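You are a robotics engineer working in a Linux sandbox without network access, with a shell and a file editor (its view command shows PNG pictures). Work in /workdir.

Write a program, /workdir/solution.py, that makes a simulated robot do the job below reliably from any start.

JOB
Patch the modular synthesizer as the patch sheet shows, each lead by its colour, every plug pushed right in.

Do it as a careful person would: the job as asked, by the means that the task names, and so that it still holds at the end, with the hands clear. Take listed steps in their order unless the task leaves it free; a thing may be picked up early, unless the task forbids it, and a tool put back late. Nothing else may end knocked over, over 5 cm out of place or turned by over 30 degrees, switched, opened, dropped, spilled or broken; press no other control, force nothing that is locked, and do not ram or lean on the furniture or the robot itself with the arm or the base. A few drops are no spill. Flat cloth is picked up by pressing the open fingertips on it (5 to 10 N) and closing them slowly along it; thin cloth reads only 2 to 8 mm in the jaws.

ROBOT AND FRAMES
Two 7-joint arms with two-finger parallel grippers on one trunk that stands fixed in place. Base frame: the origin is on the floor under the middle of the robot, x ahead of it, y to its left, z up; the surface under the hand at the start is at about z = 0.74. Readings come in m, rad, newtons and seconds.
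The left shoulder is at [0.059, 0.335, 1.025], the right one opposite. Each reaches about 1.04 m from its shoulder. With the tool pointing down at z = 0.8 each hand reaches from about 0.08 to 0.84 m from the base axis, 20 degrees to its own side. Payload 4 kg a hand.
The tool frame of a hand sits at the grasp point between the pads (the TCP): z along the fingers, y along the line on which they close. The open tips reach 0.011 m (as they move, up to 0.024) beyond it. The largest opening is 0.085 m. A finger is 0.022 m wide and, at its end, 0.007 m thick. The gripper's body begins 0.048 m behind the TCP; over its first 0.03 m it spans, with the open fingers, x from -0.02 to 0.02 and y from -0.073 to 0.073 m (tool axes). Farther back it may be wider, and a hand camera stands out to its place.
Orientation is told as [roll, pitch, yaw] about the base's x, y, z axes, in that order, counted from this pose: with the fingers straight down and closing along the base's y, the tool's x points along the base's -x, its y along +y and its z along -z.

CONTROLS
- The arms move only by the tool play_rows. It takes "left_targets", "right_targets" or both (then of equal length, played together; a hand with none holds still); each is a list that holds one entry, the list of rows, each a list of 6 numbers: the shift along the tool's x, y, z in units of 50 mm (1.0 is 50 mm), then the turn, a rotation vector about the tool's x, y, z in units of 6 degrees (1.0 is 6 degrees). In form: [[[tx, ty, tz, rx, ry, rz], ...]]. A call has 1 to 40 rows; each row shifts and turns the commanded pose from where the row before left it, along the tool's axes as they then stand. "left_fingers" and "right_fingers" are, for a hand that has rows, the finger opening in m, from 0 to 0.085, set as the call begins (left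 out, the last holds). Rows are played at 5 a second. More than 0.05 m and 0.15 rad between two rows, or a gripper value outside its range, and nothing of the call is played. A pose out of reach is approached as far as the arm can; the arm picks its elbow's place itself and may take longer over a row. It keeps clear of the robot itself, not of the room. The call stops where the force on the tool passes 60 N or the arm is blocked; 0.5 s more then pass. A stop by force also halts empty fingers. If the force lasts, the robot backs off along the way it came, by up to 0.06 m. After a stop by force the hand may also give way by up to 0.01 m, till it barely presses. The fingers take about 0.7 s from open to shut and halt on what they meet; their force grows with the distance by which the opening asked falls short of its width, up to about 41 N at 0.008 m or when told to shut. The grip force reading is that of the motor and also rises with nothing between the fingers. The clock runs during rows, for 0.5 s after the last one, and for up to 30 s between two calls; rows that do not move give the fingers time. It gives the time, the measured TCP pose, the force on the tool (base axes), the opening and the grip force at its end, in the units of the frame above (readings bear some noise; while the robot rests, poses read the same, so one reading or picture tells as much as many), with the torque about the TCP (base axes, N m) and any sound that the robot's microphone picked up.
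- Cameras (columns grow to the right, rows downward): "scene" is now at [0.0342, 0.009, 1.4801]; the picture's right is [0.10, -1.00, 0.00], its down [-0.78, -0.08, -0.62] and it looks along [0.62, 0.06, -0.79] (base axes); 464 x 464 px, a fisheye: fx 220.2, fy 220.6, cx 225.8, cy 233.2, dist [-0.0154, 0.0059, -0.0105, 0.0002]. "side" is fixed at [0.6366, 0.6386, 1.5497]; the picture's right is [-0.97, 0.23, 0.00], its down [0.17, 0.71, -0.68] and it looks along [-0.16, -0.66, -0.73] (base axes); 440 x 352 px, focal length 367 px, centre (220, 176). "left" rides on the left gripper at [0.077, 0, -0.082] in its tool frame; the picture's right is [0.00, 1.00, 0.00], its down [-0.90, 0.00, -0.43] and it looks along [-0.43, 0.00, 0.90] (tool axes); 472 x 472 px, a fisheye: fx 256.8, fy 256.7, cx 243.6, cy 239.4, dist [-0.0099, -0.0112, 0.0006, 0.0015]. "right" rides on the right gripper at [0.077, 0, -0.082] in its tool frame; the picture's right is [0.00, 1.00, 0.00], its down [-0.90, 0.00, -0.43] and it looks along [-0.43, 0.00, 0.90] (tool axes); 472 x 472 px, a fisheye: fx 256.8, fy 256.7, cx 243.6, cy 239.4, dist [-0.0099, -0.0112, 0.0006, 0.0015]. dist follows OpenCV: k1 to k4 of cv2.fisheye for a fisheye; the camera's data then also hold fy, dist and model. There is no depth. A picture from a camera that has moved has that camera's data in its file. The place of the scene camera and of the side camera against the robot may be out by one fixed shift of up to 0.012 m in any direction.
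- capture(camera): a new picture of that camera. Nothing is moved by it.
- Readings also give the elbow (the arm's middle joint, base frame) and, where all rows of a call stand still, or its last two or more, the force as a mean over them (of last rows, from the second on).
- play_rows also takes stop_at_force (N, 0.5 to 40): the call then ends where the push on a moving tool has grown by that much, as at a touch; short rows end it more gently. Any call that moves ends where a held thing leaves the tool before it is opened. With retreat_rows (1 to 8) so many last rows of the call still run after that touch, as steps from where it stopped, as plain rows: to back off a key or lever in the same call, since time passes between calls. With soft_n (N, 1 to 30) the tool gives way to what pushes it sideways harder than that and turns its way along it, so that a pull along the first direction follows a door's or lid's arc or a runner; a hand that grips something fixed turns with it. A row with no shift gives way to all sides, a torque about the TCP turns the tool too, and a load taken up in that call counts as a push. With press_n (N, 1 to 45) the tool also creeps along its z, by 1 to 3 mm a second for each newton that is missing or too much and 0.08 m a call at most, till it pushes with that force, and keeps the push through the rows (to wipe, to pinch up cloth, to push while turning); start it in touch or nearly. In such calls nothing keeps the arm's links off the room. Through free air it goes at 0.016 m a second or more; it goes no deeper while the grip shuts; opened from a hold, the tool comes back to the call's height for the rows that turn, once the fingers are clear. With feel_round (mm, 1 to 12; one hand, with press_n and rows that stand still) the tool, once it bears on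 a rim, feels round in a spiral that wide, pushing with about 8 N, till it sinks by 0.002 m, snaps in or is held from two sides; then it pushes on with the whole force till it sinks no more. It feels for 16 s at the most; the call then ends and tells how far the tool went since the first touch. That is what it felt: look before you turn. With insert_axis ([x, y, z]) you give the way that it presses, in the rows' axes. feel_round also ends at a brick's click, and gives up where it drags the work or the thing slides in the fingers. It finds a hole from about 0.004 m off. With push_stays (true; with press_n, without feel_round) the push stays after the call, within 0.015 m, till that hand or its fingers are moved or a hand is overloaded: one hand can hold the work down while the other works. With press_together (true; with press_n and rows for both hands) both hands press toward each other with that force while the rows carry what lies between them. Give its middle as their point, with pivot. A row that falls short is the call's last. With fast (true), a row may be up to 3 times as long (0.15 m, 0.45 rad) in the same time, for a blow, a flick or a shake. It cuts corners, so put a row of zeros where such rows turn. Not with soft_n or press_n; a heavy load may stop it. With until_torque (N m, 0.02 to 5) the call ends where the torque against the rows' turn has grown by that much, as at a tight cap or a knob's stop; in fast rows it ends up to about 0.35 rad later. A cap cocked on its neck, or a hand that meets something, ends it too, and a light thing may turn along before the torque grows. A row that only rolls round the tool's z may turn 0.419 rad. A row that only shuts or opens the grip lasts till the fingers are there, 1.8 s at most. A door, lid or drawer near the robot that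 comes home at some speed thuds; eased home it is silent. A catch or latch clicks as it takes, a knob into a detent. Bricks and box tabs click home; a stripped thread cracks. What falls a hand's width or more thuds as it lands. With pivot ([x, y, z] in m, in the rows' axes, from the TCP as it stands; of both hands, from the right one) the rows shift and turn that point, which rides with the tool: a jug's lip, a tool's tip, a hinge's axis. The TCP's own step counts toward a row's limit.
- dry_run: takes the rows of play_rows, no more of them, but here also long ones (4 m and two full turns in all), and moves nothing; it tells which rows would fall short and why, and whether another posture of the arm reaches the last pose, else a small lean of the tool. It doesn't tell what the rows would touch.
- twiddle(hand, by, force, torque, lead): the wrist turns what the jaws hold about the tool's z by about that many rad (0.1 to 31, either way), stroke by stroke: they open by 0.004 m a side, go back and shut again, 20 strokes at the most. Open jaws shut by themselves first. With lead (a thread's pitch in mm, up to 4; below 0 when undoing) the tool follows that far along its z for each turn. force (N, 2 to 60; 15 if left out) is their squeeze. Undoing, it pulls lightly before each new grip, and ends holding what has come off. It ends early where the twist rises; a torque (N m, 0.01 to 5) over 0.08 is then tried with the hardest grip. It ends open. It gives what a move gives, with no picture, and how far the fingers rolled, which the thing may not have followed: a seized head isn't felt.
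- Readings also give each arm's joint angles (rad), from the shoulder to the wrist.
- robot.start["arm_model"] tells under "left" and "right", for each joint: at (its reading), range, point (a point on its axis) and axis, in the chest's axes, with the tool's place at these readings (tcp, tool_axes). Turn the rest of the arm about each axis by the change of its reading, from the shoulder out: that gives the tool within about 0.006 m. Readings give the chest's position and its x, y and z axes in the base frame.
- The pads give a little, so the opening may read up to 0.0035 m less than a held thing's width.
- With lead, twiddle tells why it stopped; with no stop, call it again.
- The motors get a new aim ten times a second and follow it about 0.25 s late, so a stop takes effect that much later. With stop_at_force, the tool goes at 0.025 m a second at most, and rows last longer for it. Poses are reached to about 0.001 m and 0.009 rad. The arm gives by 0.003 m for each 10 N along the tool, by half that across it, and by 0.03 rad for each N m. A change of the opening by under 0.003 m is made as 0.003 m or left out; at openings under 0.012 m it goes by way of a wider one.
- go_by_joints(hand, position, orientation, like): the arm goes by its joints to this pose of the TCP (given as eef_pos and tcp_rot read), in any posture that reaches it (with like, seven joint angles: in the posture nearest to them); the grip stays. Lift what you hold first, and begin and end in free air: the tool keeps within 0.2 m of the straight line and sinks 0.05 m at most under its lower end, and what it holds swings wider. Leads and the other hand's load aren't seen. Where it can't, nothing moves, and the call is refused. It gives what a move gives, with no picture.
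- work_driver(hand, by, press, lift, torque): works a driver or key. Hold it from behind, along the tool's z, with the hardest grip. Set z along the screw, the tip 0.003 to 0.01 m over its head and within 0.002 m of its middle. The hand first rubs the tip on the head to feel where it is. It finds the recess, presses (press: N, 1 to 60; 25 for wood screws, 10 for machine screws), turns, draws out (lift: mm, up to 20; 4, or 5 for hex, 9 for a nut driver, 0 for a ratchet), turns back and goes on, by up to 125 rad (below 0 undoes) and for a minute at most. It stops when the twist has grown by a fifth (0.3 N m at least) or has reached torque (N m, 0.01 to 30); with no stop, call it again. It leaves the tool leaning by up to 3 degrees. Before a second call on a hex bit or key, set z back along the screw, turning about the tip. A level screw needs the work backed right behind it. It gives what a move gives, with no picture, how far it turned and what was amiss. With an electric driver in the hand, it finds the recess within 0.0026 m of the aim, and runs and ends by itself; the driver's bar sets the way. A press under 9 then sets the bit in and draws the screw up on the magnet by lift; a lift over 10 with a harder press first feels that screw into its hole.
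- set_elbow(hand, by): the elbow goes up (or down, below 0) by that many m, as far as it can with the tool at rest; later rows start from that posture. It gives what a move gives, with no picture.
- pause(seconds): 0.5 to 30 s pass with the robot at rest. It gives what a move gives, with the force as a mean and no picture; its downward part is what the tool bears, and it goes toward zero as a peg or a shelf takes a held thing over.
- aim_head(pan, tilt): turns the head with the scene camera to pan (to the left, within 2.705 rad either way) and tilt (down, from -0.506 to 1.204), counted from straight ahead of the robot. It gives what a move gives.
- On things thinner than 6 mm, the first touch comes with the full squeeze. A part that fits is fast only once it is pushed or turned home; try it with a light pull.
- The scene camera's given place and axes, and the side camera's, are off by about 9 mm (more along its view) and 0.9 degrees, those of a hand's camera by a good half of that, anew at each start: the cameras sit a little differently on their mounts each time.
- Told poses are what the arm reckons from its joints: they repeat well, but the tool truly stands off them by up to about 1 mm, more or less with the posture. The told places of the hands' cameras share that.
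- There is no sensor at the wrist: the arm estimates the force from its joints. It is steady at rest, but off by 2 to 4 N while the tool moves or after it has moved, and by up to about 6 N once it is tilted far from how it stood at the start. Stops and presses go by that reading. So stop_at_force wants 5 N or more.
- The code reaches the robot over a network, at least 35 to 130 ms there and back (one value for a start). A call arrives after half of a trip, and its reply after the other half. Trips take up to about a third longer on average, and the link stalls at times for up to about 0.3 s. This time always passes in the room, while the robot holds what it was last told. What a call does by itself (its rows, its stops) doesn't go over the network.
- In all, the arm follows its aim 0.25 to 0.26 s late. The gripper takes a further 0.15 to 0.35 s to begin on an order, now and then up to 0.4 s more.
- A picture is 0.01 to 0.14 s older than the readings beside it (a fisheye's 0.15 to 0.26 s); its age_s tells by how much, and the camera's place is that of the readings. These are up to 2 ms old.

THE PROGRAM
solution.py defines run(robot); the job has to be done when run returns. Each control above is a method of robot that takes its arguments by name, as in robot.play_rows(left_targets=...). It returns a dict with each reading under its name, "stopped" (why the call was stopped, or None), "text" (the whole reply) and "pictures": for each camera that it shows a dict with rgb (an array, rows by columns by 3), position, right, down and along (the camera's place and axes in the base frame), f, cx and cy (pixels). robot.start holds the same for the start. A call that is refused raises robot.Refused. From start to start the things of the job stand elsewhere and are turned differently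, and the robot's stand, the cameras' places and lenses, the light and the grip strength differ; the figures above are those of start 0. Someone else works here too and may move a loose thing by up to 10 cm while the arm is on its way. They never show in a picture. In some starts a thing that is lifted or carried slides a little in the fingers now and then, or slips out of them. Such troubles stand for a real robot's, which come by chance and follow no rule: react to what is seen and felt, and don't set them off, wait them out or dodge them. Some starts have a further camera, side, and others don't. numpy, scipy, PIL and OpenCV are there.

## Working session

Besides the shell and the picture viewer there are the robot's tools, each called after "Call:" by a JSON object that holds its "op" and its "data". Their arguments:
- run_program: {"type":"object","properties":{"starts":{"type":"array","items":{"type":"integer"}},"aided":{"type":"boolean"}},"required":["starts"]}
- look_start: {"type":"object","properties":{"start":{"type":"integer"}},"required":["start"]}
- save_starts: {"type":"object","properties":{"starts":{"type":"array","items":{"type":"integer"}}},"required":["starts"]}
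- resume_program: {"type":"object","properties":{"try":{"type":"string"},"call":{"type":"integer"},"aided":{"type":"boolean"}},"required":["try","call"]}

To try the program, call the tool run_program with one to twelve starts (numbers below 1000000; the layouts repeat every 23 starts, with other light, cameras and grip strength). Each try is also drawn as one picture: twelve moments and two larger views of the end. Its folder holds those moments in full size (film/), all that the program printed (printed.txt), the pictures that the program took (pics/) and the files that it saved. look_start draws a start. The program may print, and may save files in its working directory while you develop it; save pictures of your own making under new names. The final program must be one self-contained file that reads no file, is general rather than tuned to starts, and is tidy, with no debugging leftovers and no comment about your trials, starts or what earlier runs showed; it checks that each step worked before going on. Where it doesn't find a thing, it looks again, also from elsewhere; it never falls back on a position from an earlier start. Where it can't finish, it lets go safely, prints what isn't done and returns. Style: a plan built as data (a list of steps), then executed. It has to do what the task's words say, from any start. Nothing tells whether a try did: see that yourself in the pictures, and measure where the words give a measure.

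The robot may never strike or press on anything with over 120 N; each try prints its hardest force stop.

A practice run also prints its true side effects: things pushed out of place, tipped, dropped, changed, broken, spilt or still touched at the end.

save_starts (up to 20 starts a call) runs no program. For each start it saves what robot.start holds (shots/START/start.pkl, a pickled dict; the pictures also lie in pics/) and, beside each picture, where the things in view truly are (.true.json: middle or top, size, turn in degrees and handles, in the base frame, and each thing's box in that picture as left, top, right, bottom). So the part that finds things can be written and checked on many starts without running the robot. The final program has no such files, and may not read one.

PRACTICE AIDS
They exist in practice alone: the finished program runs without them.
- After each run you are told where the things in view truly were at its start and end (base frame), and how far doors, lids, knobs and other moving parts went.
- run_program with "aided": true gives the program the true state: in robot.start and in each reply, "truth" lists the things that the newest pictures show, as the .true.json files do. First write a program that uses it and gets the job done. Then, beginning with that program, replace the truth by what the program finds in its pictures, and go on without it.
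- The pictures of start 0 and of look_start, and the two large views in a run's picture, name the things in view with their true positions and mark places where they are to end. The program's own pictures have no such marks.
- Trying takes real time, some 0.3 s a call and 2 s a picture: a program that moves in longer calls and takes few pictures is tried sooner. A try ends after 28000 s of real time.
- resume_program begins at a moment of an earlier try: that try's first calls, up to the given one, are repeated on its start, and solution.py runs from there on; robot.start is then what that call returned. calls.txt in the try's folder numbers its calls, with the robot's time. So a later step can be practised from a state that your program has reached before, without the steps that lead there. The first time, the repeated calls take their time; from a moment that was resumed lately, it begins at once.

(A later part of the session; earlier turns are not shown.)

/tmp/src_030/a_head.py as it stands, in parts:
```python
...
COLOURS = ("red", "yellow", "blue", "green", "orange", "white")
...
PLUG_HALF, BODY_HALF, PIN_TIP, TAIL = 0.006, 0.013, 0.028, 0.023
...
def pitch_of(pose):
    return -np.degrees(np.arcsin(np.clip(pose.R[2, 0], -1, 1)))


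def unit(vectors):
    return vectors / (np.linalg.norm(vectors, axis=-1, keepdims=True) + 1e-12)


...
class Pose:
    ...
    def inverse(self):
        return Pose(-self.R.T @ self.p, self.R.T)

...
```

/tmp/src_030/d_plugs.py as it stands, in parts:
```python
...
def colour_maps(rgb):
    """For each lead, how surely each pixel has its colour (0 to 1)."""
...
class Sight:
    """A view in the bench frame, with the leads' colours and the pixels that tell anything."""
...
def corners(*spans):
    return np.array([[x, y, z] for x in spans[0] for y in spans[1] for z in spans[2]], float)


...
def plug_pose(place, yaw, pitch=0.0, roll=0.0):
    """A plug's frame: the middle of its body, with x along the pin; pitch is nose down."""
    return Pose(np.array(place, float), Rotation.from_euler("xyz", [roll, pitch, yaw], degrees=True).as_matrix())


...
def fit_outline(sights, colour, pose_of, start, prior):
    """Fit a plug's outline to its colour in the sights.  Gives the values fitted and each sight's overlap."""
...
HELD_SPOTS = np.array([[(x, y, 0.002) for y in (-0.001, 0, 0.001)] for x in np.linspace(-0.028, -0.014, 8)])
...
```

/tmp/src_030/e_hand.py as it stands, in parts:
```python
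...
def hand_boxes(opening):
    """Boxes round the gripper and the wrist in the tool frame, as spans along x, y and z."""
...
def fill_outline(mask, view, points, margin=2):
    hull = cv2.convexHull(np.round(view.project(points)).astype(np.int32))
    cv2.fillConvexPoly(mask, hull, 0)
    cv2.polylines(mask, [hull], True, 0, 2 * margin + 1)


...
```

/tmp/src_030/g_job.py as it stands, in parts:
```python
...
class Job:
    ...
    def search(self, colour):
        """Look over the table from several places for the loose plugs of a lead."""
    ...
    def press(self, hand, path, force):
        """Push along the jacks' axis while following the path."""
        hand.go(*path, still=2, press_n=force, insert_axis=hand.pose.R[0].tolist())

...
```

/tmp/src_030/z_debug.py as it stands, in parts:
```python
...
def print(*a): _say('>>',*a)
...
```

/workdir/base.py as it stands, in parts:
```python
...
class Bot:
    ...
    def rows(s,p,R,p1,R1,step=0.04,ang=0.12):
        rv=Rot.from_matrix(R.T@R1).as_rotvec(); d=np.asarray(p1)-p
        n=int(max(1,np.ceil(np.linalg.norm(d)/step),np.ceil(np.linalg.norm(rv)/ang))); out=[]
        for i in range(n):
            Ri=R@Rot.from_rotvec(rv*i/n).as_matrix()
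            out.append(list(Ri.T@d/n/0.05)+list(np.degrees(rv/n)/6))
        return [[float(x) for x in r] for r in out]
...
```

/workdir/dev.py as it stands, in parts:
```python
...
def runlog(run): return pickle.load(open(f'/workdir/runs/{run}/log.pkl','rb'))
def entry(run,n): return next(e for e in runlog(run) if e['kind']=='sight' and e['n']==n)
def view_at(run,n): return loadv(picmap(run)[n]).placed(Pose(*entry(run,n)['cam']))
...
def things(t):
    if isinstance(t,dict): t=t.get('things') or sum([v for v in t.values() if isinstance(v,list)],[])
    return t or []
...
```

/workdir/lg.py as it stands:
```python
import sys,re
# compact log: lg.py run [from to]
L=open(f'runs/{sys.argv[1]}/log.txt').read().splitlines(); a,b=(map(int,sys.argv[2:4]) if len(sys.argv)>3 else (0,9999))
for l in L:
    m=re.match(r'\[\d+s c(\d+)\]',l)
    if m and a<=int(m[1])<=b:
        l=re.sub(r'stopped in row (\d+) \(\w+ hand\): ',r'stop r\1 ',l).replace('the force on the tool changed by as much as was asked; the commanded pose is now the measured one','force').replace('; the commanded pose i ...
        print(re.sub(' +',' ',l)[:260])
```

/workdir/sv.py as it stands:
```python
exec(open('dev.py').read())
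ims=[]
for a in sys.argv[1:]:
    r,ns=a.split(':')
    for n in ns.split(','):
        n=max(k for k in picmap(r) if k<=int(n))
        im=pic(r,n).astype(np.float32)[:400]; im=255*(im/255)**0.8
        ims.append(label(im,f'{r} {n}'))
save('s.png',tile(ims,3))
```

```bash
cd /workdir; python sv.py 031_start33:291,296,465,470,510,515,551,687,692; python lg.py 031_start33 283 293 | cut -c1-220;  python lg.py 031_start33 455 467 | cut -c1-220; python lg.py 031_start33 680 695 | cut -c1-220
```

```text
[498s c287] find red [283, 285, 287] (-145.7,276.6,8.4) y-8.5 p-5.6 ov 0.80 | (-127.0,279.8,7.6) y0.3 p-3.3 ov 0.78 | (-168.1,278.8,5.7) y178.1 p26.3 ov 0.59 TRUE (-148.3,273.0,6.0) y-17 t0 | (-122.4,281.4,8.0) y-5 t4
[498s c287] settled (-145.7,276.6,6.0) y-8.5 p0.0 
[498s c287] settled (-127.0,279.8,6.0) y0.3 p-0.0 crowded 
[498s c287] lane red 0.28 0.2 cost 4.6 opening 0.002
[507s c291] find red [291] (-145.5,277.5,6.1) y-173.2 p0.5 ov 0.77 | (-125.8,280.5,6.0) y-1.2 p-0.4 ov 0.74 TRUE (-148.3,273.0,6.0) y-17 t0 | (-122.4,281.4,8.0) y-5 t4
[507s c291] aim due (-145.7,276.6,6.0) y-8.5 p0.0 shift [0. 0. 0.]
[507s c291] pick left red lean 22.0 cost 0.4 q [-0. 0.6 -0.1 2.1 -2.4 0. -0.6]
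[517s c293] gripped 0.0136 tool err [ 0.4 -0.3 2. ]
[851s c461] find red [457, 459, 461] (-104.1,314.8,5.4) y128.3 p9.1 ov 0.88 TRUE (-13.5,210.2,108.0) y0 t1 | (-106.8,320.6,6.0) y-70 t0
[851s c461] settled (-104.1,314.8,8.1) y128.3 p11.1 
[864s c465] find red [465] (-104.0,315.6,6.0) y132.9 p-0.1 ov 0.80 TRUE (-13.5,210.2,108.0) y0 t1 | (-106.8,320.6,6.0) y-70 t0
[864s c465] aim due (-104.1,314.8,8.1) y88.3 p11.1 shift [0. 0. 0.]
[864s c465] pick left red lean 22.0 cost 4.0 q [ 0. 0.8 -0.2 1.5 -2.7 -0.9 -2. ]
[869s c467] gripped 0.0119 tool err [-0.2 0.4 0.9]
[1302s c683] find orange [679, 681, 683] (-6.9,-305.3,6.4) y-18.4 p-16.3 ov 0.85 | (-25.3,-356.0,6.9) y-15.5 p-16.0 ov 0.85 TRUE 
[1302s c683] settled (-6.9,-305.3,8.7) y-18.4 p-14.3 
[1302s c683] settled (-25.3,-356.0,8.7) y-15.5 p-14.0 
[1302s c683] lane orange -0.3 -0.22 cost 5.1 opening 0.002
[1311s c687] find orange [687] (-5.4,-306.1,6.0) y-19.1 p-0.2 ov 0.78 | (-24.9,-357.4,6.0) y-19.2 p-0.3 ov 0.75 TRUE 
[1311s c687] aim due (-6.9,-305.3,8.7) y-18.4 p-14.3 shift [0. 0. 0.]
[1311s c687] pick left orange lean 28.0 cost 0.7 q [ 0.9 1.3 -0.2 0.8 -2.1 -0.6 -1.2]
[1315s c689] gripped 0.0119 tool err [-0.6 -0.1 0.3]
[1317s c690] way orange jack 11 y -0.12 direct [-0.0153 -0.33 ] cost 1.0
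[1320s c692] share orange 1.0 TRUE 
[1326s c695] play press (-28.6,-123.0,107.2) y-0.3 p0.2 [-15 2 2] TRUE 
```

View /workdir/v/s.png

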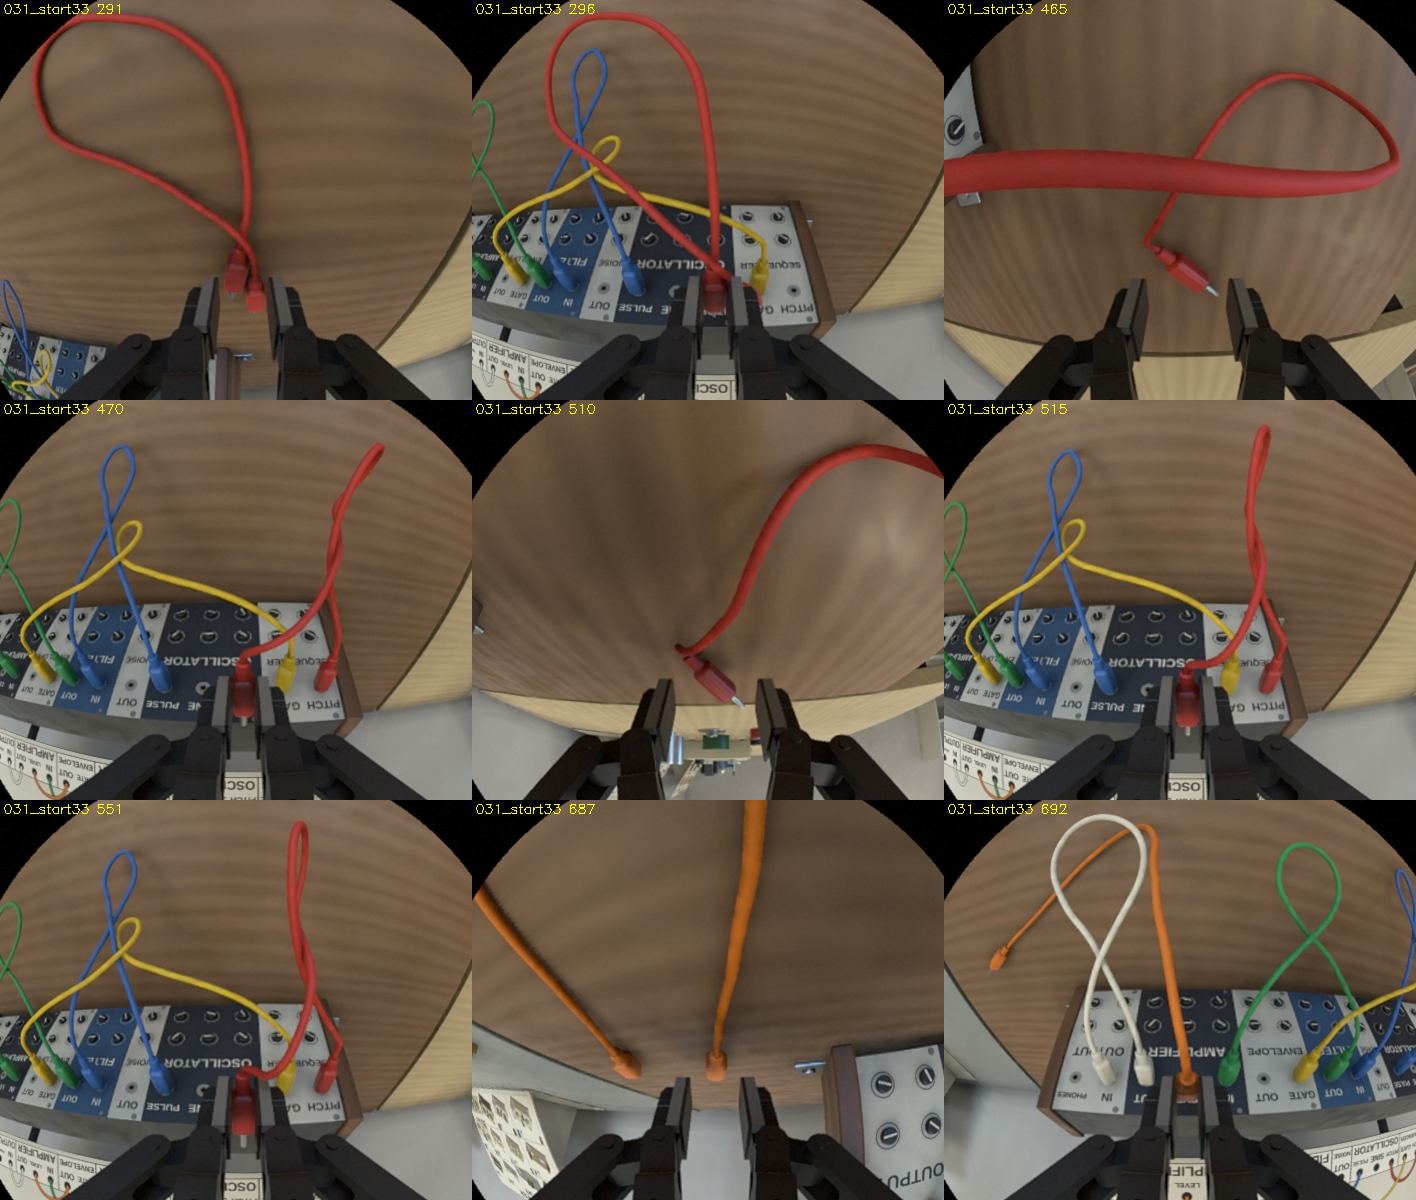

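```bash
cd /workdir; cat > t23.py <<'E'
exec(open('dev.py').read())
import re
from multiprocessing import Pool
def held_sight(view,tool,opening):
    clear=np.ones(view.rgb.shape[:2],np.float32)
    for box in hand_boxes(opening+0.001)[[0,1,4,5]]: fill_outline(clear,view,tool(corners(*box)),0)
    return Sight(view,colour_maps(view.rgb),clear)
def measure(sight,colour,due):
    def pose_of(x): return due@plug_pose([x[0]/1000,x[1]/1000,x[2]/1000],0.0,x[3])
    def prior(x): return x[:4]*[0.7,1,0.7,0.05]
    fits=[fit_outline([sight],colour,pose_of,[0,0,0,p],prior) for p in (0,-20,20)]
    x,ov=max(fits,key=lambda f:np.nan_to_num(f[1][0]))
    return pose_of(x),x,ov[0]
def samples(run):
    out=[]
    for e in runlog(run):
        if e['kind']=='share' and len(e['rows'])==8:
            s=entry(run,e['n']); rows=e['rows']
            ex=unit(rows[-1,1]-rows[0,1]); ey=unit(rows[0,2]-rows[0,0]); R=np.array([ex,ey,np.cross(ex,ey)]).T
            due=Pose(rows[0,1]-R@HELD_SPOTS[0,1],R); b=Pose(*s['bench'])
            T=[(b.inverse()(t['centre']),90-t.get('tilt',0)) for t in things(s['truth']) if t['name']==e['colour']+' patch plug']
            T=[t for t in T if np.linalg.norm(t[0]-due.p)<0.02]
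            true=plug_pose(T[0][0],0,T[0][1])@plug_pose([-0.0025,0,0],0) if T else None
            out.append((run,e['n'],e['colour'],due,true))
    return out
def one(a):
    run,n,colour,due,true=a; s=entry(run,n); sight=held_sight(view_at(run,n),Pose(*s['tool']),s['opening'])
    P,x,ov=measure(sight,colour,due); tip=lambda P:1000*P([PIN_TIP,0,0])
    t=(pitch_of(true)-pitch_of(due),*(tip(true)-tip(due))) if true else (np.nan,)*4
    return (run,n,colour,s['opening'],ov,x,np.array([pitch_of(P)-pitch_of(due),*(tip(P)-tip(due))]),np.array(t))
if __name__=='__main__':
    S=sum([samples(os.path.basename(r)) for r in sorted(glob.glob('runs/03[01]_*')+glob.glob('runs/029_*'))],[])
    with Pool(2) as p: Rz=p.map(one,S)
    pickle.dump(Rz,open('/tmp/held.pkl','wb'))
    for c in COLOURS:
        r=[x for x in Rz if x[2]==c]; m=np.array([x[6] for x in r]); t=np.array([x[7] for x in r])
        print(c,len(r),'ov',np.percentile([x[4] for x in r],[5,50]).round(2),'meas med',np.median(m,0).round(1),'true sd',np.nanstd(t,0).round(1),'err mean',np.nanmean(m-t,0).round(1),'sd',np.nanstd(m-t,0).round(1))
    for x in Rz:
        if abs(x[7][0])>8 or abs(x[6][0])>10: print(x[0],x[1],x[2],x[3],round(x[4],2),x[6].round(1),x[7].round(1))
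E
time python t23.py 2>&1 | grep -v -i warn | cut -c1-200 | head -70
```

```text
  var = nanvar(a, axis=axis, dtype=dtype, out=out, ddof=ddof,
  print(c,len(r),'ov',np.percentile([x[4] for x in r],[5,50]).round(2),'meas med',np.median(m,0).round(1),'true sd',np.nanstd(t,0).round(1),'err mean',np.nanmean(m-t,0).round(1),'sd',np.nanstd(m-t,0).
red 57 ov [0.73 0.79] meas med [-10.2  -0.1  -0.    3.8] true sd [5.5 1.8 0.4 4. ] err mean [-7.6 -1.2 -0.1  2.4] sd [8.6 1.5 0.6 4.8]
yellow 54 ov [0.68 0.82] meas med [-11.5  -0.6  -0.1   5.5] true sd [2.5 2.3 0.5 0.9] err mean [-9.  -1.4 -0.2  3.3] sd [8.3 1.9 0.7 5.4]
blue 49 ov [0.71 0.79] meas med [-30.9  -7.4  -0.1  13.4] true sd [1.2 1.3 0.5 0.7] err mean [-25.9  -8.9  -0.2  12.2] sd [14.5  7.   1.1  9.2]
green 49 ov [0.79 0.87] meas med [-12.8  -1.1  -0.3   4.9] true sd [2.3 1.2 0.5 1.4] err mean [-13.7  -1.7  -0.3   5.6] sd [6.3 1.7 0.5 2.6]
orange 50 ov [0.57 0.69] meas med [-17.5  -2.7  -0.4   7.4] true sd [nan nan nan nan] err mean [nan nan nan nan] sd [nan nan nan nan]
white 47 ov [0.15 0.3 ] meas med [-32.2  -1.9   0.1  11.8] true sd [2.7 1.8 0.5 1.1] err mean [-12.1  -1.6   0.2   6. ] sd [34.1  5.7  1.1 13. ]
029_start0 46 red 0.0121 0.81 [-14.1  -0.   -0.3   4.7] [ 0.1 -0.2 -0.2  0.3]
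029_start0 100 blue 0.0121 0.73 [-25.1 -17.1   0.6   6.6] [ 0.2 -1.3  0.7 -1.1]
029_start0 304 green 0.0121 0.87 [-10.7  -0.8  -0.6   4.1] [-0.8 -0.6 -0.   0.7]
029_start0 356 green 0.0167 0.85 [-12.3  -1.3   0.2   5.6] [-1.8  0.1 -0.3  0.6]
029_start0 393 yellow 0.0121 0.79 [ 7.7 -1.7 -0.5 -7.6] [ 8.1  0.2  0.6 -1.9]
029_start0 420 yellow 0.0121 0.77 [-11.8   1.6  -0.5   6.2] [-0.9  1.5 -0.1  1.5]
029_start0 445 orange 0.0121 0.65 [-30.9  -3.2  -0.1  11.8] [nan nan nan nan]
029_start0 468 orange 0.0121 0.66 [-17.5   1.3  -0.    7.2] [nan nan nan nan]
029_start0 520 white 0.0121 0.33 [-12.   -1.3   1.2  -5.2] [ 0.   0.7  0.6 -0.3]
029_start0 543 white 0.0121 0.33 [14.3  8.6 -0.3  1.1] [ 1.   0.3 -0.1 -0.1]
029_start12 46 white 0.012 0.25 [-34.8  -1.4  -0.7  13.4] [-0.2  2.1 -1.1  0.6]
029_start12 68 white 0.012 0.49 [30.3  1.4 -1.  -5.9] [-0.8  4.7 -0.8  1.4]
029_start12 94 green 0.012 0.85 [-21.1  -1.4  -1.4   8.8] [ 0.1  2.9 -0.7  0. ]
029_start12 118 green 0.012 0.83 [-14.5   0.6  -1.4   6.6] [ 2.8  1.2 -1.4  0.1]
029_start12 142 yellow 0.012 0.79 [-14.7   0.7  -0.5   6.5] [ 0.2  2.2 -1.6  0.5]
029_start12 222 blue 0.012 0.82 [-28.4  -2.3  -1.3  11.7] [ 0.   2.5 -1.5  0.5]
029_start12 245 blue 0.012 0.77 [-42.9 -11.6  -2.   23. ] [ 0.2  1.  -1.   1.2]
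029_start12 323 red 0.012 0.82 [-10.1  -0.3  -0.9   3.9] [ 0.   2.1 -0.7  0.4]
029_start12 347 orange 0.012 0.55 [-34.7  -3.   -0.5  14.6] [nan nan nan nan]
029_start12 373 orange 0.0168 0.72 [-19.7  -2.   -1.3   7.9] [nan nan nan nan]
029_start13 57 red 0.0122 0.69 [ 11.9  -0.6   0.2 -10.5] [ 0.2  1.3  0.4 -0.2]
029_start13 81 red 0.0166 0.67 [-12.1   0.6   1.4   1. ] [ 0.3  1.4 -0.3 -0.2]
029_start13 179 blue 0.0122 0.73 [-44.4 -17.    1.5  23.4] [ 0.1  1.1  0.2 -0.2]
029_start13 201 blue 0.0122 0.77 [-34.8  -3.9   0.3  13.4] [0.2 1.2 0.2 0.9]
029_start13 319 yellow 0.0122 0.73 [-17.8  -0.3   0.1   5.8] [-12.2   1.8  -0.1   3.3]
029_start13 523 yellow 0.0122 0.68 [-19.4  -0.6  -0.3   6.7] [-6.7  1.2  0.6  1.9]
029_start13 579 green 0.0122 0.83 [-18.6  -0.3   0.2   6.7] [-7.   2.4  0.4  1.8]
029_start13 605 green 0.0125 0.78 [-19.7  -1.3  -0.1   7.6] [-0.5  0.6 -0.   0.2]
029_start13 627 orange 0.0122 0.71 [ 25.9  -6.5   0.1 -21.7] [nan nan nan nan]
029_start13 649 orange 0.0122 0.52 [-30.5  -1.   -0.4  11.5] [nan nan nan nan]
029_start13 706 white 0.0122 0.56 [ 19.5  -4.8   2.3 -19.2] [ 7.5  1.1  0.2 -0.8]
029_start15 46 blue 0.012 0.77 [-20.8  -2.5  -0.    6.2] [ 0.  -1.4  1.  -0.4]
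029_start15 70 blue 0.0124 0.66 [-36.4 -15.    1.5  16.5] [-0.1 -0.5  1.3 -0.2]
029_start15 96 white 0.012 0.38 [-24.8  -0.2   0.3   8.9] [ 0.4 -2.5  1.3 -0.6]
029_start15 120 white 0.012 0.65 [26.2  2.4  1.1 -4.8] [ 0.   5.8  1.  -0.5]
029_start15 144 green 0.012 0.88 [-13.5  -1.2   0.1   4.3] [ 0.  -1.8  0.9 -0.5]
029_start15 166 green 0.012 0.82 [-17.1  -1.1  -0.2   5.5] [ 0.1 -0.7  1.5  0.1]
029_start15 188 yellow 0.012 0.89 [-13.3  -1.4  -0.1   4.7] [ 0.  -1.4  1.5 -0.6]
029_start15 210 yellow 0.0168 0.86 [-10.5  -1.3   0.4   4.1] [ 0.1 -2.4  1.3  0. ]
029_start15 264 red 0.012 0.77 [-17.1   0.7   0.    6.9] [ 0.   1.2  1.1 -0.2]
029_start15 286 red 0.012 0.85 [-10.1  -1.1  -0.1   1.7] [ 0.4 -3.2  1.  -1.6]
029_start15 337 orange 0.012 0.67 [ 19.2  -3.7   0.3 -18. ] [nan nan nan nan]
029_start15 362 orange 0.012 0.63 [-28.4  -3.2  -0.3   9.8] [nan nan nan nan]
029_start16 42 green 0.012 0.92 [-11.8  -0.   -0.1   5.4] [-0.2 -0.   0.1 -0.1]
029_start16 65 green 0.012 0.9 [-20.1  -0.9  -0.3   9.2] [ 0.2  0.7  0.1 -0.1]
029_start16 92 blue 0.012 0.75 [-36.  -18.7  -2.4  18.9] [-0.3  0.9 -0.  -0.5]
029_start16 116 blue 0.012 0.85 [-24.2  -1.9  -1.1  11.4] [0.1 0.7 0.1 0.9]
029_start16 139 yellow 0.012 0.81 [-17.   -0.1  -0.3   7.7] [-0.7  1.8  0.3 -0.9]
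029_start16 223 red 0.012 0.8 [-17.6  -1.7  -0.3   4.7] [-0.1  0.4 -0.3 -3.6]
029_start16 256 red 0.012 0.76 [-11.3   1.1  -0.2   5.2] [0.  1.5 0.  0.2]
029_start16 280 orange 0.012 0.63 [-16.7   0.1  -1.2   8.5] [nan nan nan nan]
029_start16 302 orange 0.012 0.73 [-35.5  -6.3  -1.6  13.5] [nan nan nan nan]
029_start16 356 white 0.012 0.24 [-32.2   0.6  -0.3  13.6] [-3.8 -0.8 -0.3  2.7]
029_start16 382 white 0.012 0.56 [25.6  4.4 -0.9 -0.2] [ 0.  -0.1  0.1 -0.5]
029_start20 69 red 0.0123 0.83 [-18.5   0.8  -0.4   8.6] [-0.1  4.8 -0.4 -0.4]
029_start20 91 blue 0.012 0.81 [-35.9 -13.8   0.4  20.4] [ 0.2  1.8  0.3 -0.6]
029_start20 216 yellow 0.012 0.83 [-20.2  -0.6  -0.3   8.7] [ 0.   2.9 -0.3 -0.4]
029_start20 264 orange 0.012 0.68 [-23.7  -1.   -0.1   8.2] [nan nan nan nan]
029_start20 286 orange 0.016 0.69 [-13.4  -0.1   0.1   5.4] [nan nan nan nan]
029_start20 337 white 0.012 0.18 [-44.7  -3.7   0.9  16.8] [ 6.3  1.4 -0.1 -1.6]
029_start20 361 white 0.012 0.16 [29.6  4.4  0.3 -9.9] [-11.    1.2   0.5   3.6]
029_start21 31 red 0.012 0.74 [-12.7  -0.   -0.    3.8] [ 0.  -1.5  0.3 -1.2]
real	1m5.551s
user	2m4.463s
sys	0m3.026s
```

```bash
cd /workdir; cat > t24.py <<'E'
import re,glob,numpy as np
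np.set_printoptions(suppress=True,linewidth=200)
P=r'\(([-\d.]+),([-\d.]+),([-\d.]+)\) yaw ([-\d.]+) (?:pitch|tilt) ([-\d.]+)'
R=[]
for d in sorted(glob.glob('runs/02[5-9]_*')+glob.glob('runs/03*')):
    try: L=open(d+'/log.txt').read().splitlines()
    except: continue
    for i,l in enumerate(L):
        if ' find ' in l and re.search(r'\[\d+, \d+, \d+\]',l) and 'TRUE' in l and 'settled' in L[i+1]:
            a,b=l.split('TRUE'); M=[list(map(float,m)) for m in re.findall(P+r' ov ([\d.]+)',a)][:2]; T=[list(map(float,m)) for m in re.findall(P,b)]
            for m in M:
                t=[t for t in T if np.hypot(t[0]-m[0],t[1]-m[1])<10]
                if t: R.append((d[5:],re.search(r'c\d+',l)[0],l.split()[3],m[2],m[4],m[5],t[0][2],t[0][4]))
A=np.array([r[3:] for r in R]); print(len(A))
flat=(np.abs(A[:,4])<3)&(A[:,3]<9); print('flat',flat.sum(),'pitch pct',np.percentile(A[flat,1],[0,1,5,50,95,99,100]).round(1),'z err',np.percentile(A[flat,0]-A[flat,3],[0,1,5,50,95,99,100]).round(1))
for r in R:
    if abs(r[7])>=5 or r[4]>4 or r[4]<-11: print(r)
E
python t24.py | cut -c1-120
```

```text
1025
flat 854 pitch pct [-21.6 -12.8  -7.   -3.    2.3   6.1  50. ] z err [-12.7  -1.6  -0.8   1.    3.3   4.3   7.9]
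('025_start10', 'c185', 'red', 8.3, 4.0, 0.84, 8.0, 8.0)
('025_start10', 'c221', 'red', 8.7, 17.0, 0.87, 11.0, 12.0)
('025_start11', 'c131', 'white', 16.6, 21.3, 0.79, 13.0, 28.0)
('025_start12', 'c218', 'yellow', 11.5, 3.6, 0.84, 9.0, 13.0)
('025_start12', 'c313', 'red', 6.9, 4.5, 0.8, 8.0, 0.0)
('025_start14', 'c230', 'yellow', 6.1, 5.2, 0.9, 6.0, 0.0)
('025_start14', 'c263', 'red', 10.3, 23.0, 0.87, 9.0, 18.0)
('025_start14', 'c298', 'red', 20.6, 32.0, 0.81, 17.0, 40.0)
('025_start16', 'c202', 'yellow', 9.5, -13.0, 0.87, 6.0, 0.0)
('025_start16', 'c202', 'yellow', 8.4, -11.5, 0.86, 6.0, 0.0)
('025_start16', 'c254', 'red', 8.0, 9.6, 0.87, 7.0, 7.0)
('025_start16', 'c288', 'red', 7.0, 8.4, 0.87, 6.0, 0.0)
('025_start17', 'c105', 'white', 13.1, -24.8, 0.75, 11.0, 16.0)
('025_start17', 'c411', 'white', 11.2, 50.0, 0.7, 6.0, 0.0)
('025_start6', 'c190', 'white', 9.3, 13.9, 0.88, 8.0, 11.0)
('025_start6', 'c216', 'white', 6.4, 6.1, 0.87, 6.0, 0.0)
('025_start8', 'c109', 'white', 14.6, 8.8, 0.75, 10.0, 19.0)
('025_start8', 'c132', 'white', 13.7, 9.0, 0.78, 9.0, 17.0)
('025_start8', 'c190', 'white', 12.9, 9.6, 0.82, 10.0, 15.0)
('025_start8', 'c190', 'white', 13.0, 10.4, 0.77, 11.0, 14.0)
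('025_start8', 'c220', 'white', 10.6, 7.2, 0.84, 8.0, 9.0)
('025_start8', 'c237', 'white', 7.3, 6.5, 0.87, 7.0, 4.0)
('025_start8', 'c482', 'red', 6.6, 4.3, 0.87, 7.0, 0.0)
('025_start8', 'c637', 'white', 13.0, 8.5, 0.77, 10.0, 10.0)
('025_start8', 'c672', 'white', 13.2, 8.6, 0.81, 11.0, 13.0)
('025_start8', 'c717', 'white', 12.3, 10.3, 0.82, 10.0, 12.0)
('025_start8', 'c783', 'white', 8.0, 4.9, 0.83, 6.0, 1.0)
('025_start8', 'c888', 'white', 15.9, -25.6, 0.86, 15.0, -27.0)
('025_start9', 'c155', 'green', 7.1, -12.0, 0.84, 6.0, 0.0)
('025_start9', 'c168', 'green', 8.4, -11.9, 0.84, 6.0, 0.0)
('026_start17', 'c82', 'blue', 8.5, 4.1, 0.85, 6.0, 2.0)
('026_start17', 'c112', 'white', 14.7, 0.7, 0.73, 11.0, 17.0)
('026_start17', 'c112', 'white', 6.2, 8.0, 0.71, 8.0, 0.0)
('026_start17', 'c138', 'white', 8.7, -5.4, 0.8, 7.0, -5.0)
('026_start17', 'c138', 'white', 12.3, 9.3, 0.8, 10.0, 14.0)
('026_start18', 'c207', 'white', 9.2, 4.7, 0.86, 6.0, 0.0)
('026_start19', 'c177', 'white', 24.1, 51.4, 0.86, 21.0, 55.0)
('026_start19', 'c204', 'white', 30.5, 67.3, 0.82, 27.0, 70.0)
('026_start19', 'c236', 'green', 26.4, 60.2, 0.84, 23.0, 62.0)
('026_start19', 'c264', 'green', 26.9, 74.0, 0.89, 25.0, 75.0)
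('026_start19', 'c291', 'green', 24.0, 12.3, 0.86, 23.0, 12.0)
('026_start19', 'c318', 'green', 15.9, 13.5, 0.76, 12.0, 24.0)
('026_start19', 'c448', 'white', 30.2, 78.5, 0.79, 26.0, 82.0)
('026_start19', 'c448', 'white', 42.7, 83.4, 0.6, 39.0, 81.0)
('026_start19', 'c489', 'white', 29.4, 78.1, 0.82, 26.0, 82.0)
('026_start19', 'c489', 'white', 42.0, 83.4, 0.6, 39.0, 81.0)
('026_start19', 'c530', 'white', 29.4, 78.7, 0.81, 26.0, 82.0)
('026_start19', 'c530', 'white', 42.1, 83.5, 0.6, 39.0, 81.0)
('026_start19', 'c588', 'white', 30.2, 79.0, 0.79, 26.0, 82.0)
('026_start19', 'c588', 'white', 42.7, 83.9, 0.6, 39.0, 81.0)
('026_start19', 'c629', 'white', 30.0, 78.6, 0.79, 26.0, 82.0)
('026_start19', 'c629', 'white', 42.8, 83.6, 0.6, 38.0, 81.0)
('026_start19', 'c689', 'white', 30.1, 80.1, 0.86, 26.0, 82.0)
('026_start19', 'c689', 'white', 43.2, 83.6, 0.72, 38.0, 81.0)
('026_start19', 'c730', 'white', 30.4, 77.7, 0.8, 26.0, 82.0)
('026_start19', 'c730', 'white', 42.1, 83.7, 0.6, 38.0, 81.0)
('026_start19', 'c879', 'white', 11.4, 25.0, 0.6, 12.0, 23.0)
('026_start19', 'c918', 'white', 11.7, 25.2, 0.6, 12.0, 23.0)
('026_start19', 'c957', 'white', 10.2, 26.4, 0.6, 12.0, 23.0)
('026_start19', 'c1015', 'white', 10.9, 25.9, 0.6, 12.0, 23.0)
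('026_start19', 'c1054', 'white', 12.6, 25.2, 0.6, 12.0, 23.0)
('026_start19', 'c1112', 'white', 12.8, 24.2, 0.6, 12.0, 23.0)
('026_start19', 'c1151', 'white', 11.5, 24.1, 0.6, 12.0, 23.0)
('026_start19', 'c1213', 'white', 12.1, 25.0, 0.6, 12.0, 23.0)
('026_start19', 'c1252', 'white', 12.7, 25.7, 0.6, 12.0, 23.0)
('026_start19', 'c1291', 'white', 12.9, 23.1, 0.6, 12.0, 23.0)
('026_start19', 'c1349', 'white', 13.7, 22.8, 0.6, 12.0, 23.0)
('026_start19', 'c1388', 'white', 12.4, 25.7, 0.6, 12.0, 23.0)
('026_start19', 'c1446', 'white', 11.1, 26.0, 0.6, 12.0, 23.0)
('026_start19', 'c1485', 'white', 12.3, 23.5, 0.6, 12.0, 23.0)
('026_start19', 'c1543', 'white', 11.3, 25.6, 0.6, 12.0, 23.0)
('026_start19', 'c1582', 'white', 11.4, 26.1, 0.6, 12.0, 23.0)
('026_start19', 'c1621', 'white', 12.8, 23.9, 0.6, 12.0, 23.0)
('026_start19', 'c1679', 'white', 12.4, 25.0, 0.6, 12.0, 23.0)
('026_start19', 'c1718', 'white', 11.6, 24.9, 0.6, 12.0, 23.0)
('026_start19', 'c1776', 'white', 12.2, 25.1, 0.6, 12.0, 23.0)
('026_start19', 'c1815', 'white', 12.3, 25.5, 0.6, 12.0, 23.0)
('026_start19', 'c1877', 'white', 12.4, 25.7, 0.6, 12.0, 23.0)
('026_start19', 'c1912', 'white', 12.8, 24.6, 0.6, 12.0, 23.0)
('026_start19', 'c1951', 'white', 13.3, 24.0, 0.6, 12.0, 23.0)
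('026_start19', 'c2009', 'white', 11.9, 24.2, 0.6, 12.0, 23.0)
('026_start19', 'c2048', 'white', 13.1, 24.6, 0.6, 12.0, 23.0)
('026_start19', 'c2106', 'white', 12.1, 26.0, 0.6, 12.0, 23.0)
('026_start19', 'c2141', 'white', 12.4, 26.0, 0.6, 12.0, 23.0)
('026_start19', 'c2199', 'white', 11.3, 26.3, 0.6, 12.0, 23.0)
('026_start19', 'c2238', 'white', 12.2, 24.9, 0.6, 12.0, 23.0)
('026_start19', 'c2277', 'white', 13.9, 24.6, 0.6, 12.0, 23.0)
('026_start19', 'c2335', 'white', 12.7, 24.0, 0.6, 12.0, 23.0)
('026_start19', 'c2374', 'white', 11.2, 25.1, 0.6, 12.0, 23.0)
('026_start19', 'c2432', 'white', 11.0, 25.1, 0.6, 12.0, 23.0)
('026_start19', 'c2467', 'white', 10.1, 25.1, 0.6, 12.0, 23.0)
('026_start19', 'c2529', 'white', 11.6, 23.2, 0.6, 12.0, 23.0)
('026_start19', 'c2568', 'white', 11.2, 24.8, 0.6, 12.0, 23.0)
('026_start19', 'c2607', 'white', 12.8, 21.7, 0.6, 12.0, 23.0)
('026_start19', 'c2665', 'white', 12.4, 24.8, 0.6, 12.0, 23.0)
('026_start19', 'c2704', 'white', 12.4, 24.8, 0.6, 12.0, 23.0)
('026_start19', 'c2762', 'white', 10.3, 24.2, 0.6, 12.0, 23.0)
('026_start19', 'c2801', 'white', 11.3, 24.5, 0.6, 12.0, 23.0)
('026_start19', 'c2859', 'white', 12.0, 25.6, 0.6, 12.0, 23.0)
('026_start19', 'c2898', 'white', 11.2, 25.5, 0.6, 12.0, 23.0)
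('026_start19', 'c2937', 'white', 14.2, 21.7, 0.6, 12.0, 23.0)
('026_start19', 'c2995', 'white', 11.5, 24.6, 0.6, 12.0, 23.0)
('026_start19', 'c3034', 'white', 12.3, 24.6, 0.6, 12.0, 23.0)
('026_start19', 'c3092', 'white', 13.1, 25.6, 0.6, 12.0, 23.0)
('026_start19', 'c3131', 'white', 11.7, 24.5, 0.6, 12.0, 23.0)
('026_start19', 'c3193', 'white', 12.0, 24.0, 0.6, 12.0, 23.0)
('026_start19', 'c3232', 'white', 13.2, 24.5, 0.6, 12.0, 23.0)
('026_start19', 'c3271', 'white', 12.8, 25.0, 0.6, 12.0, 23.0)
('026_start19', 'c3325', 'white', 12.3, 25.1, 0.6, 12.0, 23.0)
('026_start19', 'c3364', 'white', 12.4, 25.2, 0.6, 12.0, 23.0)
('026_start19', 'c3422', 'white', 10.5, 25.8, 0.6, 12.0, 23.0)
('026_start19', 'c3461', 'white', 11.9, 25.3, 0.6, 12.0, 23.0)
('026_start19', 'c3519', 'white', 11.7, 24.2, 0.6, 12.0, 23.0)
('026_start19', 'c3558', 'white', 10.7, 25.5, 0.6, 12.0, 23.0)
('026_start19', 'c3597', 'white', 11.0, 25.3, 0.6, 12.0, 23.0)
('026_start19', 'c3655', 'white', 11.5, 26.4, 0.6, 12.0, 23.0)
('026_start19', 'c3671', 'white', 9.4, 14.0, 0.86, 9.0, 15.0)
('026_start19', 'c3725', 'white', 7.8, 11.3, 0.87, 9.0, 15.0)
('026_start19', 'c3760', 'white', 9.2, 15.0, 0.86, 9.0, 15.0)
('027_start0', 'c188', 'green', -21.3, -25.1, 0.64, 20.0, 50.0)
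('027_start0', 'c242', 'green', 12.5, 17.5, 0.84, 11.0, 21.0)
('027_start0', 'c418', 'white', 10.0, 1.8, 0.82, 7.0, 6.0)
('027_start0', 'c442', 'white', 12.9, 21.9, 0.85, 11.0, 23.0)
('027_start12', 'c279', 'blue', 8.1, 1.4, 0.82, 7.0, 6.0)
('027_start20', 'c505', 'white', 11.2, 2.7, 0.8, 8.0, 10.0)
('027_start21', 'c202', 'green', -5.7, -11.3, 0.71, 7.0, 0.0)
('027_start21', 'c238', 'green', 8.1, 9.6, 0.85, 8.0, 9.0)
('027_start21', 'c238', 'green', 9.2, 5.5, 0.78, 9.0, 9.0)
('027_start21', 'c266', 'green', 8.4, 12.0, 0.88, 9.0, 12.0)
('027_start21', 'c343', 'white', 10.9, 8.9, 0.8, 9.0, 12.0)
('027_start22', 'c278', 'green', 8.5, -14.5, 0.81, 6.0, 0.0)
('027_start22', 'c278', 'green', 10.5, -18.4, 0.76, 6.0, 0.0)
('029_start0', 'c380', 'yellow', 9.9, 3.3, 0.87, 8.0, 9.0)
('029_start0', 'c534', 'white', 12.7, 19.8, 0.84, 11.0, 23.0)
('029_start13', 'c192', 'blue', 6.3, 4.8, 0.81, 6.0, 0.0)
('029_start13', 'c214', 'yellow', 9.3, -21.6, 0.85, 6.0, 0.0)
('029_start13', 'c214', 'yellow', 6.5, -15.8, 0.81, 6.0, 0.0)
('029_start13', 'c258', 'yellow', 12.3, -5.0, 0.81, 13.0, -5.0)
('029_start13', 'c286', 'yellow', 9.3, -1.5, 0.83, 8.0, 8.0)
('029_start13', 'c310', 'yellow', 6.4, 10.2, 0.86, 6.0, 0.0)
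('029_start13', 'c341', 'yellow', 7.9, 8.2, 0.78, 8.0, 1.0)
('029_start13', 'c491', 'yellow', 6.2, 6.2, 0.81, 7.0, 4.0)
('029_start13', 'c514', 'yellow', 7.1, 5.2, 0.78, 7.0, 0.0)
('029_start13', 'c697', 'white', 11.5, 1.3, 0.8, 8.0, 8.0)
('029_start13', 'c720', 'white', 6.7, 6.0, 0.86, 6.0, 0.0)
('029_start16', 'c130', 'yellow', 8.5, -12.7, 0.86, 6.0, 0.0)
('029_start16', 'c130', 'yellow', 8.1, -11.3, 0.86, 6.0, 0.0)
('029_start20', 'c159', 'green', 8.4, 2.8, 0.85, 8.0, 8.0)
('029_start20', 'c328', 'white', 13.8, 7.2, 0.79, 9.0, 16.0)
('029_start20', 'c352', 'white', 6.5, 9.6, 0.87, 7.0, 3.0)
('029_start4', 'c118', 'yellow', 10.2, -15.8, 0.87, 6.0, 0.0)
('029_start4', 'c118', 'yellow', 9.7, -14.9, 0.85, 6.0, 0.0)
('029_start4', 'c249', 'green', 7.9, 2.7, 0.84, 7.0, 7.0)
('029_start4', 'c335', 'white', 15.4, 15.3, 0.8, 12.0, 24.0)
('030_start25', 'c219', 'yellow', 7.7, 4.5, 0.87, 8.0, 0.0)
('030_start28', 'c250', 'red', 8.1, 1.6, 0.87, 7.0, 6.0)
('030_start29', 'c199', 'red', 7.5, 2.3, 0.88, 7.0, 5.0)
('030_start30', 'c293', 'red', 9.7, -1.0, 0.77, 8.0, 11.0)
('030_start32', 'c259', 'green', 7.2, -11.6, 0.85, 6.0, 0.0)
('031_start33', 'c343', 'red', 6.1, 16.9, 0.81, 6.0, 0.0)
('031_start33', 'c343', 'red', 5.8, -19.0, 0.73, 6.0, 0.0)
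('031_start33', 'c406', 'red', 10.7, 5.9, 0.84, 8.0, 12.0)
('031_start33', 'c431', 'red', 5.8, 6.0, 0.89, 6.0, 0.0)
('031_start33', 'c461', 'red', 5.4, 9.1, 0.88, 6.0, 0.0)
('031_start33', 'c506', 'red', 13.4, -16.8, 0.83, 14.0, -25.0)
('031_start33', 'c542', 'red', 13.3, -16.7, 0.78, 14.0, -27.0)
('031_start33', 'c647', 'red', 8.2, -3.5, 0.88, 10.0, -5.0)
('031_start33', 'c792', 'red', 5.9, 6.2, 0.87, 6.0, 0.0)
('031_start34', 'c316', 'white', 6.3, -14.9, 0.79, 8.0, -7.0)
('031_start34', 'c316', 'white', 7.3, 9.6, 0.76, 6.0, 1.0)
('031_start42', 'c160', 'green', 11.0, -9.3, 0.86, 11.0, -9.0)
('031_start42', 'c377', 'white', 7.1, 7.6, 0.87, 7.0, 5.0)
('031_start45', 'c287', 'green', 10.7, -16.2, 0.82, 6.0, 0.0)
```

```bash
cd /workdir; python lg.py 031_start33 225 262 | grep -vE 'settled|lane' | cut -c1-190;  python lg.py 031_start45 105 134 | cut -c1-190; python lg.py 031_start45 288 330 | grep -vE 'settled|lane'| cut -c1-190; python sv.py 031_start33:230,247 031_start45:115,125,292,308
```

```text
[367s c225] find red [221, 223, 225] (-35.7,30.1,6.6) y17.9 p-4.0 ov 0.85 | (-51.8,81.7,6.6) y18.1 p-1.5 ov 0.70 TRUE (-52.4,82.4,6.0) y18 t0 | (-35.4,31.4,6.0) y18 t0
[367s c225] >> tow red
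[376s c231] find red [227, 229, 231] (-36.5,30.3,6.4) y20.3 p-9.3 ov 0.60 TRUE (-52.4,82.4,6.0) y18 t0 | (-35.4,31.4,6.0) y18 t0
[376s c231] pinch (-162.0,52.6,1.6) y15.0 p-0.0 0.91 23
[394s c237] >> the fingers missed the red lead
[400s c241] find red [241] (-52.4,82.3,6.0) y15.4 p-0.0 ov 0.85 TRUE (-52.4,82.5,6.0) y16 t0 | (-35.4,31.4,6.0) y18 t0
[403s c243] find red [243] (-37.4,30.0,6.0) y18.0 p-0.0 ov 0.86 | (-39.5,83.9,6.0) y20.7 p-0.0 ov 0.67 | (-51.6,79.0,6.0) y-155.7 p-0.0 ov 0.65 TRUE (-52.4,82.5,6.0) y16 t0 | (-35.4,31.4,6.0
[408s c249] find red [245, 247, 249] (-51.9,83.0,6.2) y16.9 p-3.4 ov 0.85 | (-35.1,30.5,5.5) y18.5 p-4.2 ov 0.75 TRUE (-52.4,82.5,6.0) y16 t0 | (-35.4,31.4,6.0) y18 t0
[408s c249] >> tow red
[417s c255] find red [251, 253, 255] (-55.7,82.1,8.3) y20.2 p-10.9 ov 0.60 TRUE (-52.4,82.5,6.0) y16 t0 | (-35.4,31.4,6.0) y18 t0
[417s c255] pinch (-180.0,-22.0,1.6) y0.0 p-0.0 0.91 23
[192s c110] find blue [106, 108, 110] (-48.0,-178.8,13.6) y-54.4 p-0.9 ov 0.83 TRUE (-14.0,29.5,108.0) y-0 t0 | (-44.5,-179.4,8.0) y-54 t0
[192s c110] settled (-48.0,-178.8,11.6) y-54.4 p1.1 crossed
[199s c114] find blue [114] (-41.2,-181.2,6.0) y-54.5 p-0.3 ov 0.78 TRUE (-14.0,29.5,108.0) y-0 t0 | (-44.5,-179.4,8.0) y-54 t0
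[199s c114] aim due (-48.0,-178.8,11.6) y-34.4 p1.1 shift [0. 0. 0.]
[199s c114] pick left blue lean 22.0 cost 2.2 q [ 0.4 1.1 -0.6 1.2 -2.3 -0.8 -0.6]
[205s c117] >> the fingers closed to 0.0 mm, not on the blue plug
[211s c121] find blue [121] (-41.2,-185.2,6.0) y-54.5 p-0.0 ov 0.82 TRUE (-14.0,29.5,108.0) y-0 t0 | (-42.6,-183.5,8.0) y-53 t0
[216s c127] find blue [123, 125, 127] (-41.6,-183.4,7.5) y-54.2 p-2.5 ov 0.84 TRUE (-14.0,29.5,108.0) y-0 t0 | (-42.6,-183.5,8.0) y-53 t0
[216s c127] settled (-41.6,-183.4,6.0) y-54.2 p0.0 crossed
[222s c131] find blue [131] (-38.4,-183.8,6.0) y-53.0 p-0.3 ov 0.78 TRUE (-14.0,29.5,108.0) y-0 t0 | (-42.6,-183.5,8.0) y-53 t0
[222s c131] aim due (-41.6,-183.4,6.0) y-14.2 p-0.0 shift [0. 0. 0.]
[222s c131] pick left blue lean 22.0 cost 2.8 q [ 0.5 1.1 -0.5 1.1 -2.3 -0.8 -1. ]
[227s c133] gripped 0.0119 tool err [ 0.7 -0.4 0.3]
[474s c293] find green [289, 291, 293] (-45.3,202.7,6.8) y5.7 p-29.2 ov 0.60 | (-35.2,148.1,-0.8) y9.2 p-29.0 ov 0.60 | (-59.7,198.8,20.7) y2.2 p-40.1 ov 0.60 TRUE (-43.9,203.8,6.0) y8 t0 | 
[474s c293] pinch (-210.0,161.0,1.6) y75.0 p-0.0 1.31 25
[490s c299] >> the fingers missed the green lead
[503s c306] find green [306] (-49.9,147.8,6.0) y11.8 p-0.0 ov 0.80 TRUE (-39.9,203.8,6.0) y9 t0 | (-43.9,148.7,6.0) y10 t0
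[505s c308] find green [308] (-162.0,131.1,6.0) y-132.2 p-0.0 ov 0.62 TRUE (-39.9,203.8,6.0) y9 t0 | (-43.9,148.7,6.0) y10 t0
[512s c311] find green [311] (-43.2,147.6,6.0) y9.0 p-0.0 ov 0.84 | (-36.7,204.7,6.0) y3.5 p0.0 ov 0.62 TRUE (-39.6,203.1,6.0) y9 t0 | (-43.7,148.1,6.0) y10 t0
[515s c313] find green [313] (-38.8,204.9,6.0) y12.3 p0.0 ov 0.85 TRUE (-39.6,203.1,6.0) y9 t0 | (-43.7,148.1,6.0) y10 t0
[521s c319] find green [315, 317, 319] (-43.1,147.8,6.6) y10.8 p-3.7 ov 0.80 | (-39.9,203.5,7.0) y9.5 p-4.0 ov 0.60 TRUE (-39.6,203.1,6.0) y9 t0 | (-43.7,148.1,6.0) y10 t0
[521s c319] >> tow green
[529s c325] find green [321, 323, 325] (-44.9,147.7,7.7) y10.4 p-8.9 ov 0.60 | (-42.6,202.9,8.5) y8.2 p-10.5 ov 0.60 TRUE (-39.6,203.1,6.0) y9 t0 | (-43.7,148.1,6.0) y10 t0
[529s c325] pinch (-208.5,167.3,1.6) y60.0 p-0.0 0.31 29
```

View /workdir/v/s.png

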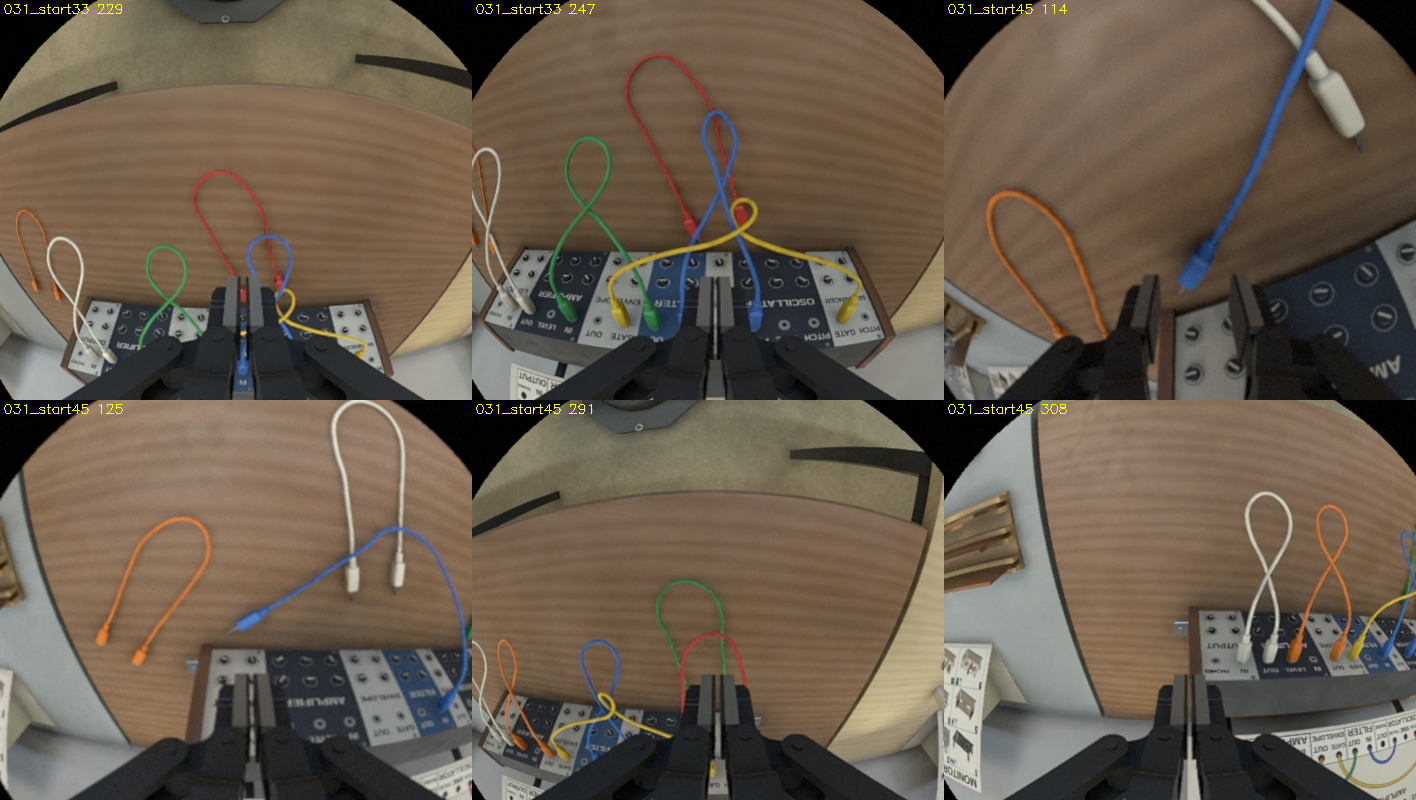

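```bash
cd /workdir; cat > t25.py <<'E'
import re,glob,numpy as np
from collections import Counter
C=Counter(); snaps=[]; late=[]
for d in sorted(glob.glob('runs/02[79]_*')+glob.glob('runs/03*')):
    seq=[]
    for l in open(d+'/log.txt'):
        if ' share ' in l and 'TRUE' in l: seq=[]
        m=re.search(r'play press.*?\(([-\d.]+),([-\d.]+),([-\d.]+)\) yaw',l)
        if m:
            x=float(m[1])
            if 'snap' in l:
                C[len(seq)+1]+=1; snaps.append(x)
                if seq and max(seq)>-12.5: late.append((d[5:],l.split()[1],seq,x))
            seq.append(x)
print(sorted(C.items())); print(np.percentile(snaps,[0,1,5,50,95,99,100]))
for l in late: print(l)
E
python t25.py
```

```text
[(1, 292), (2, 26), (3, 47), (4, 1), (6, 1), (8, 1)]
[-20.6   -18.966 -16.83  -14.6   -12.4    -9.867  -8.9  ]
('027_start19', 'c240]', [-9.9, -9.6], -9.6)
('031_start37', 'c72]', [-16.0, -10.2, -8.9], -8.9)
```

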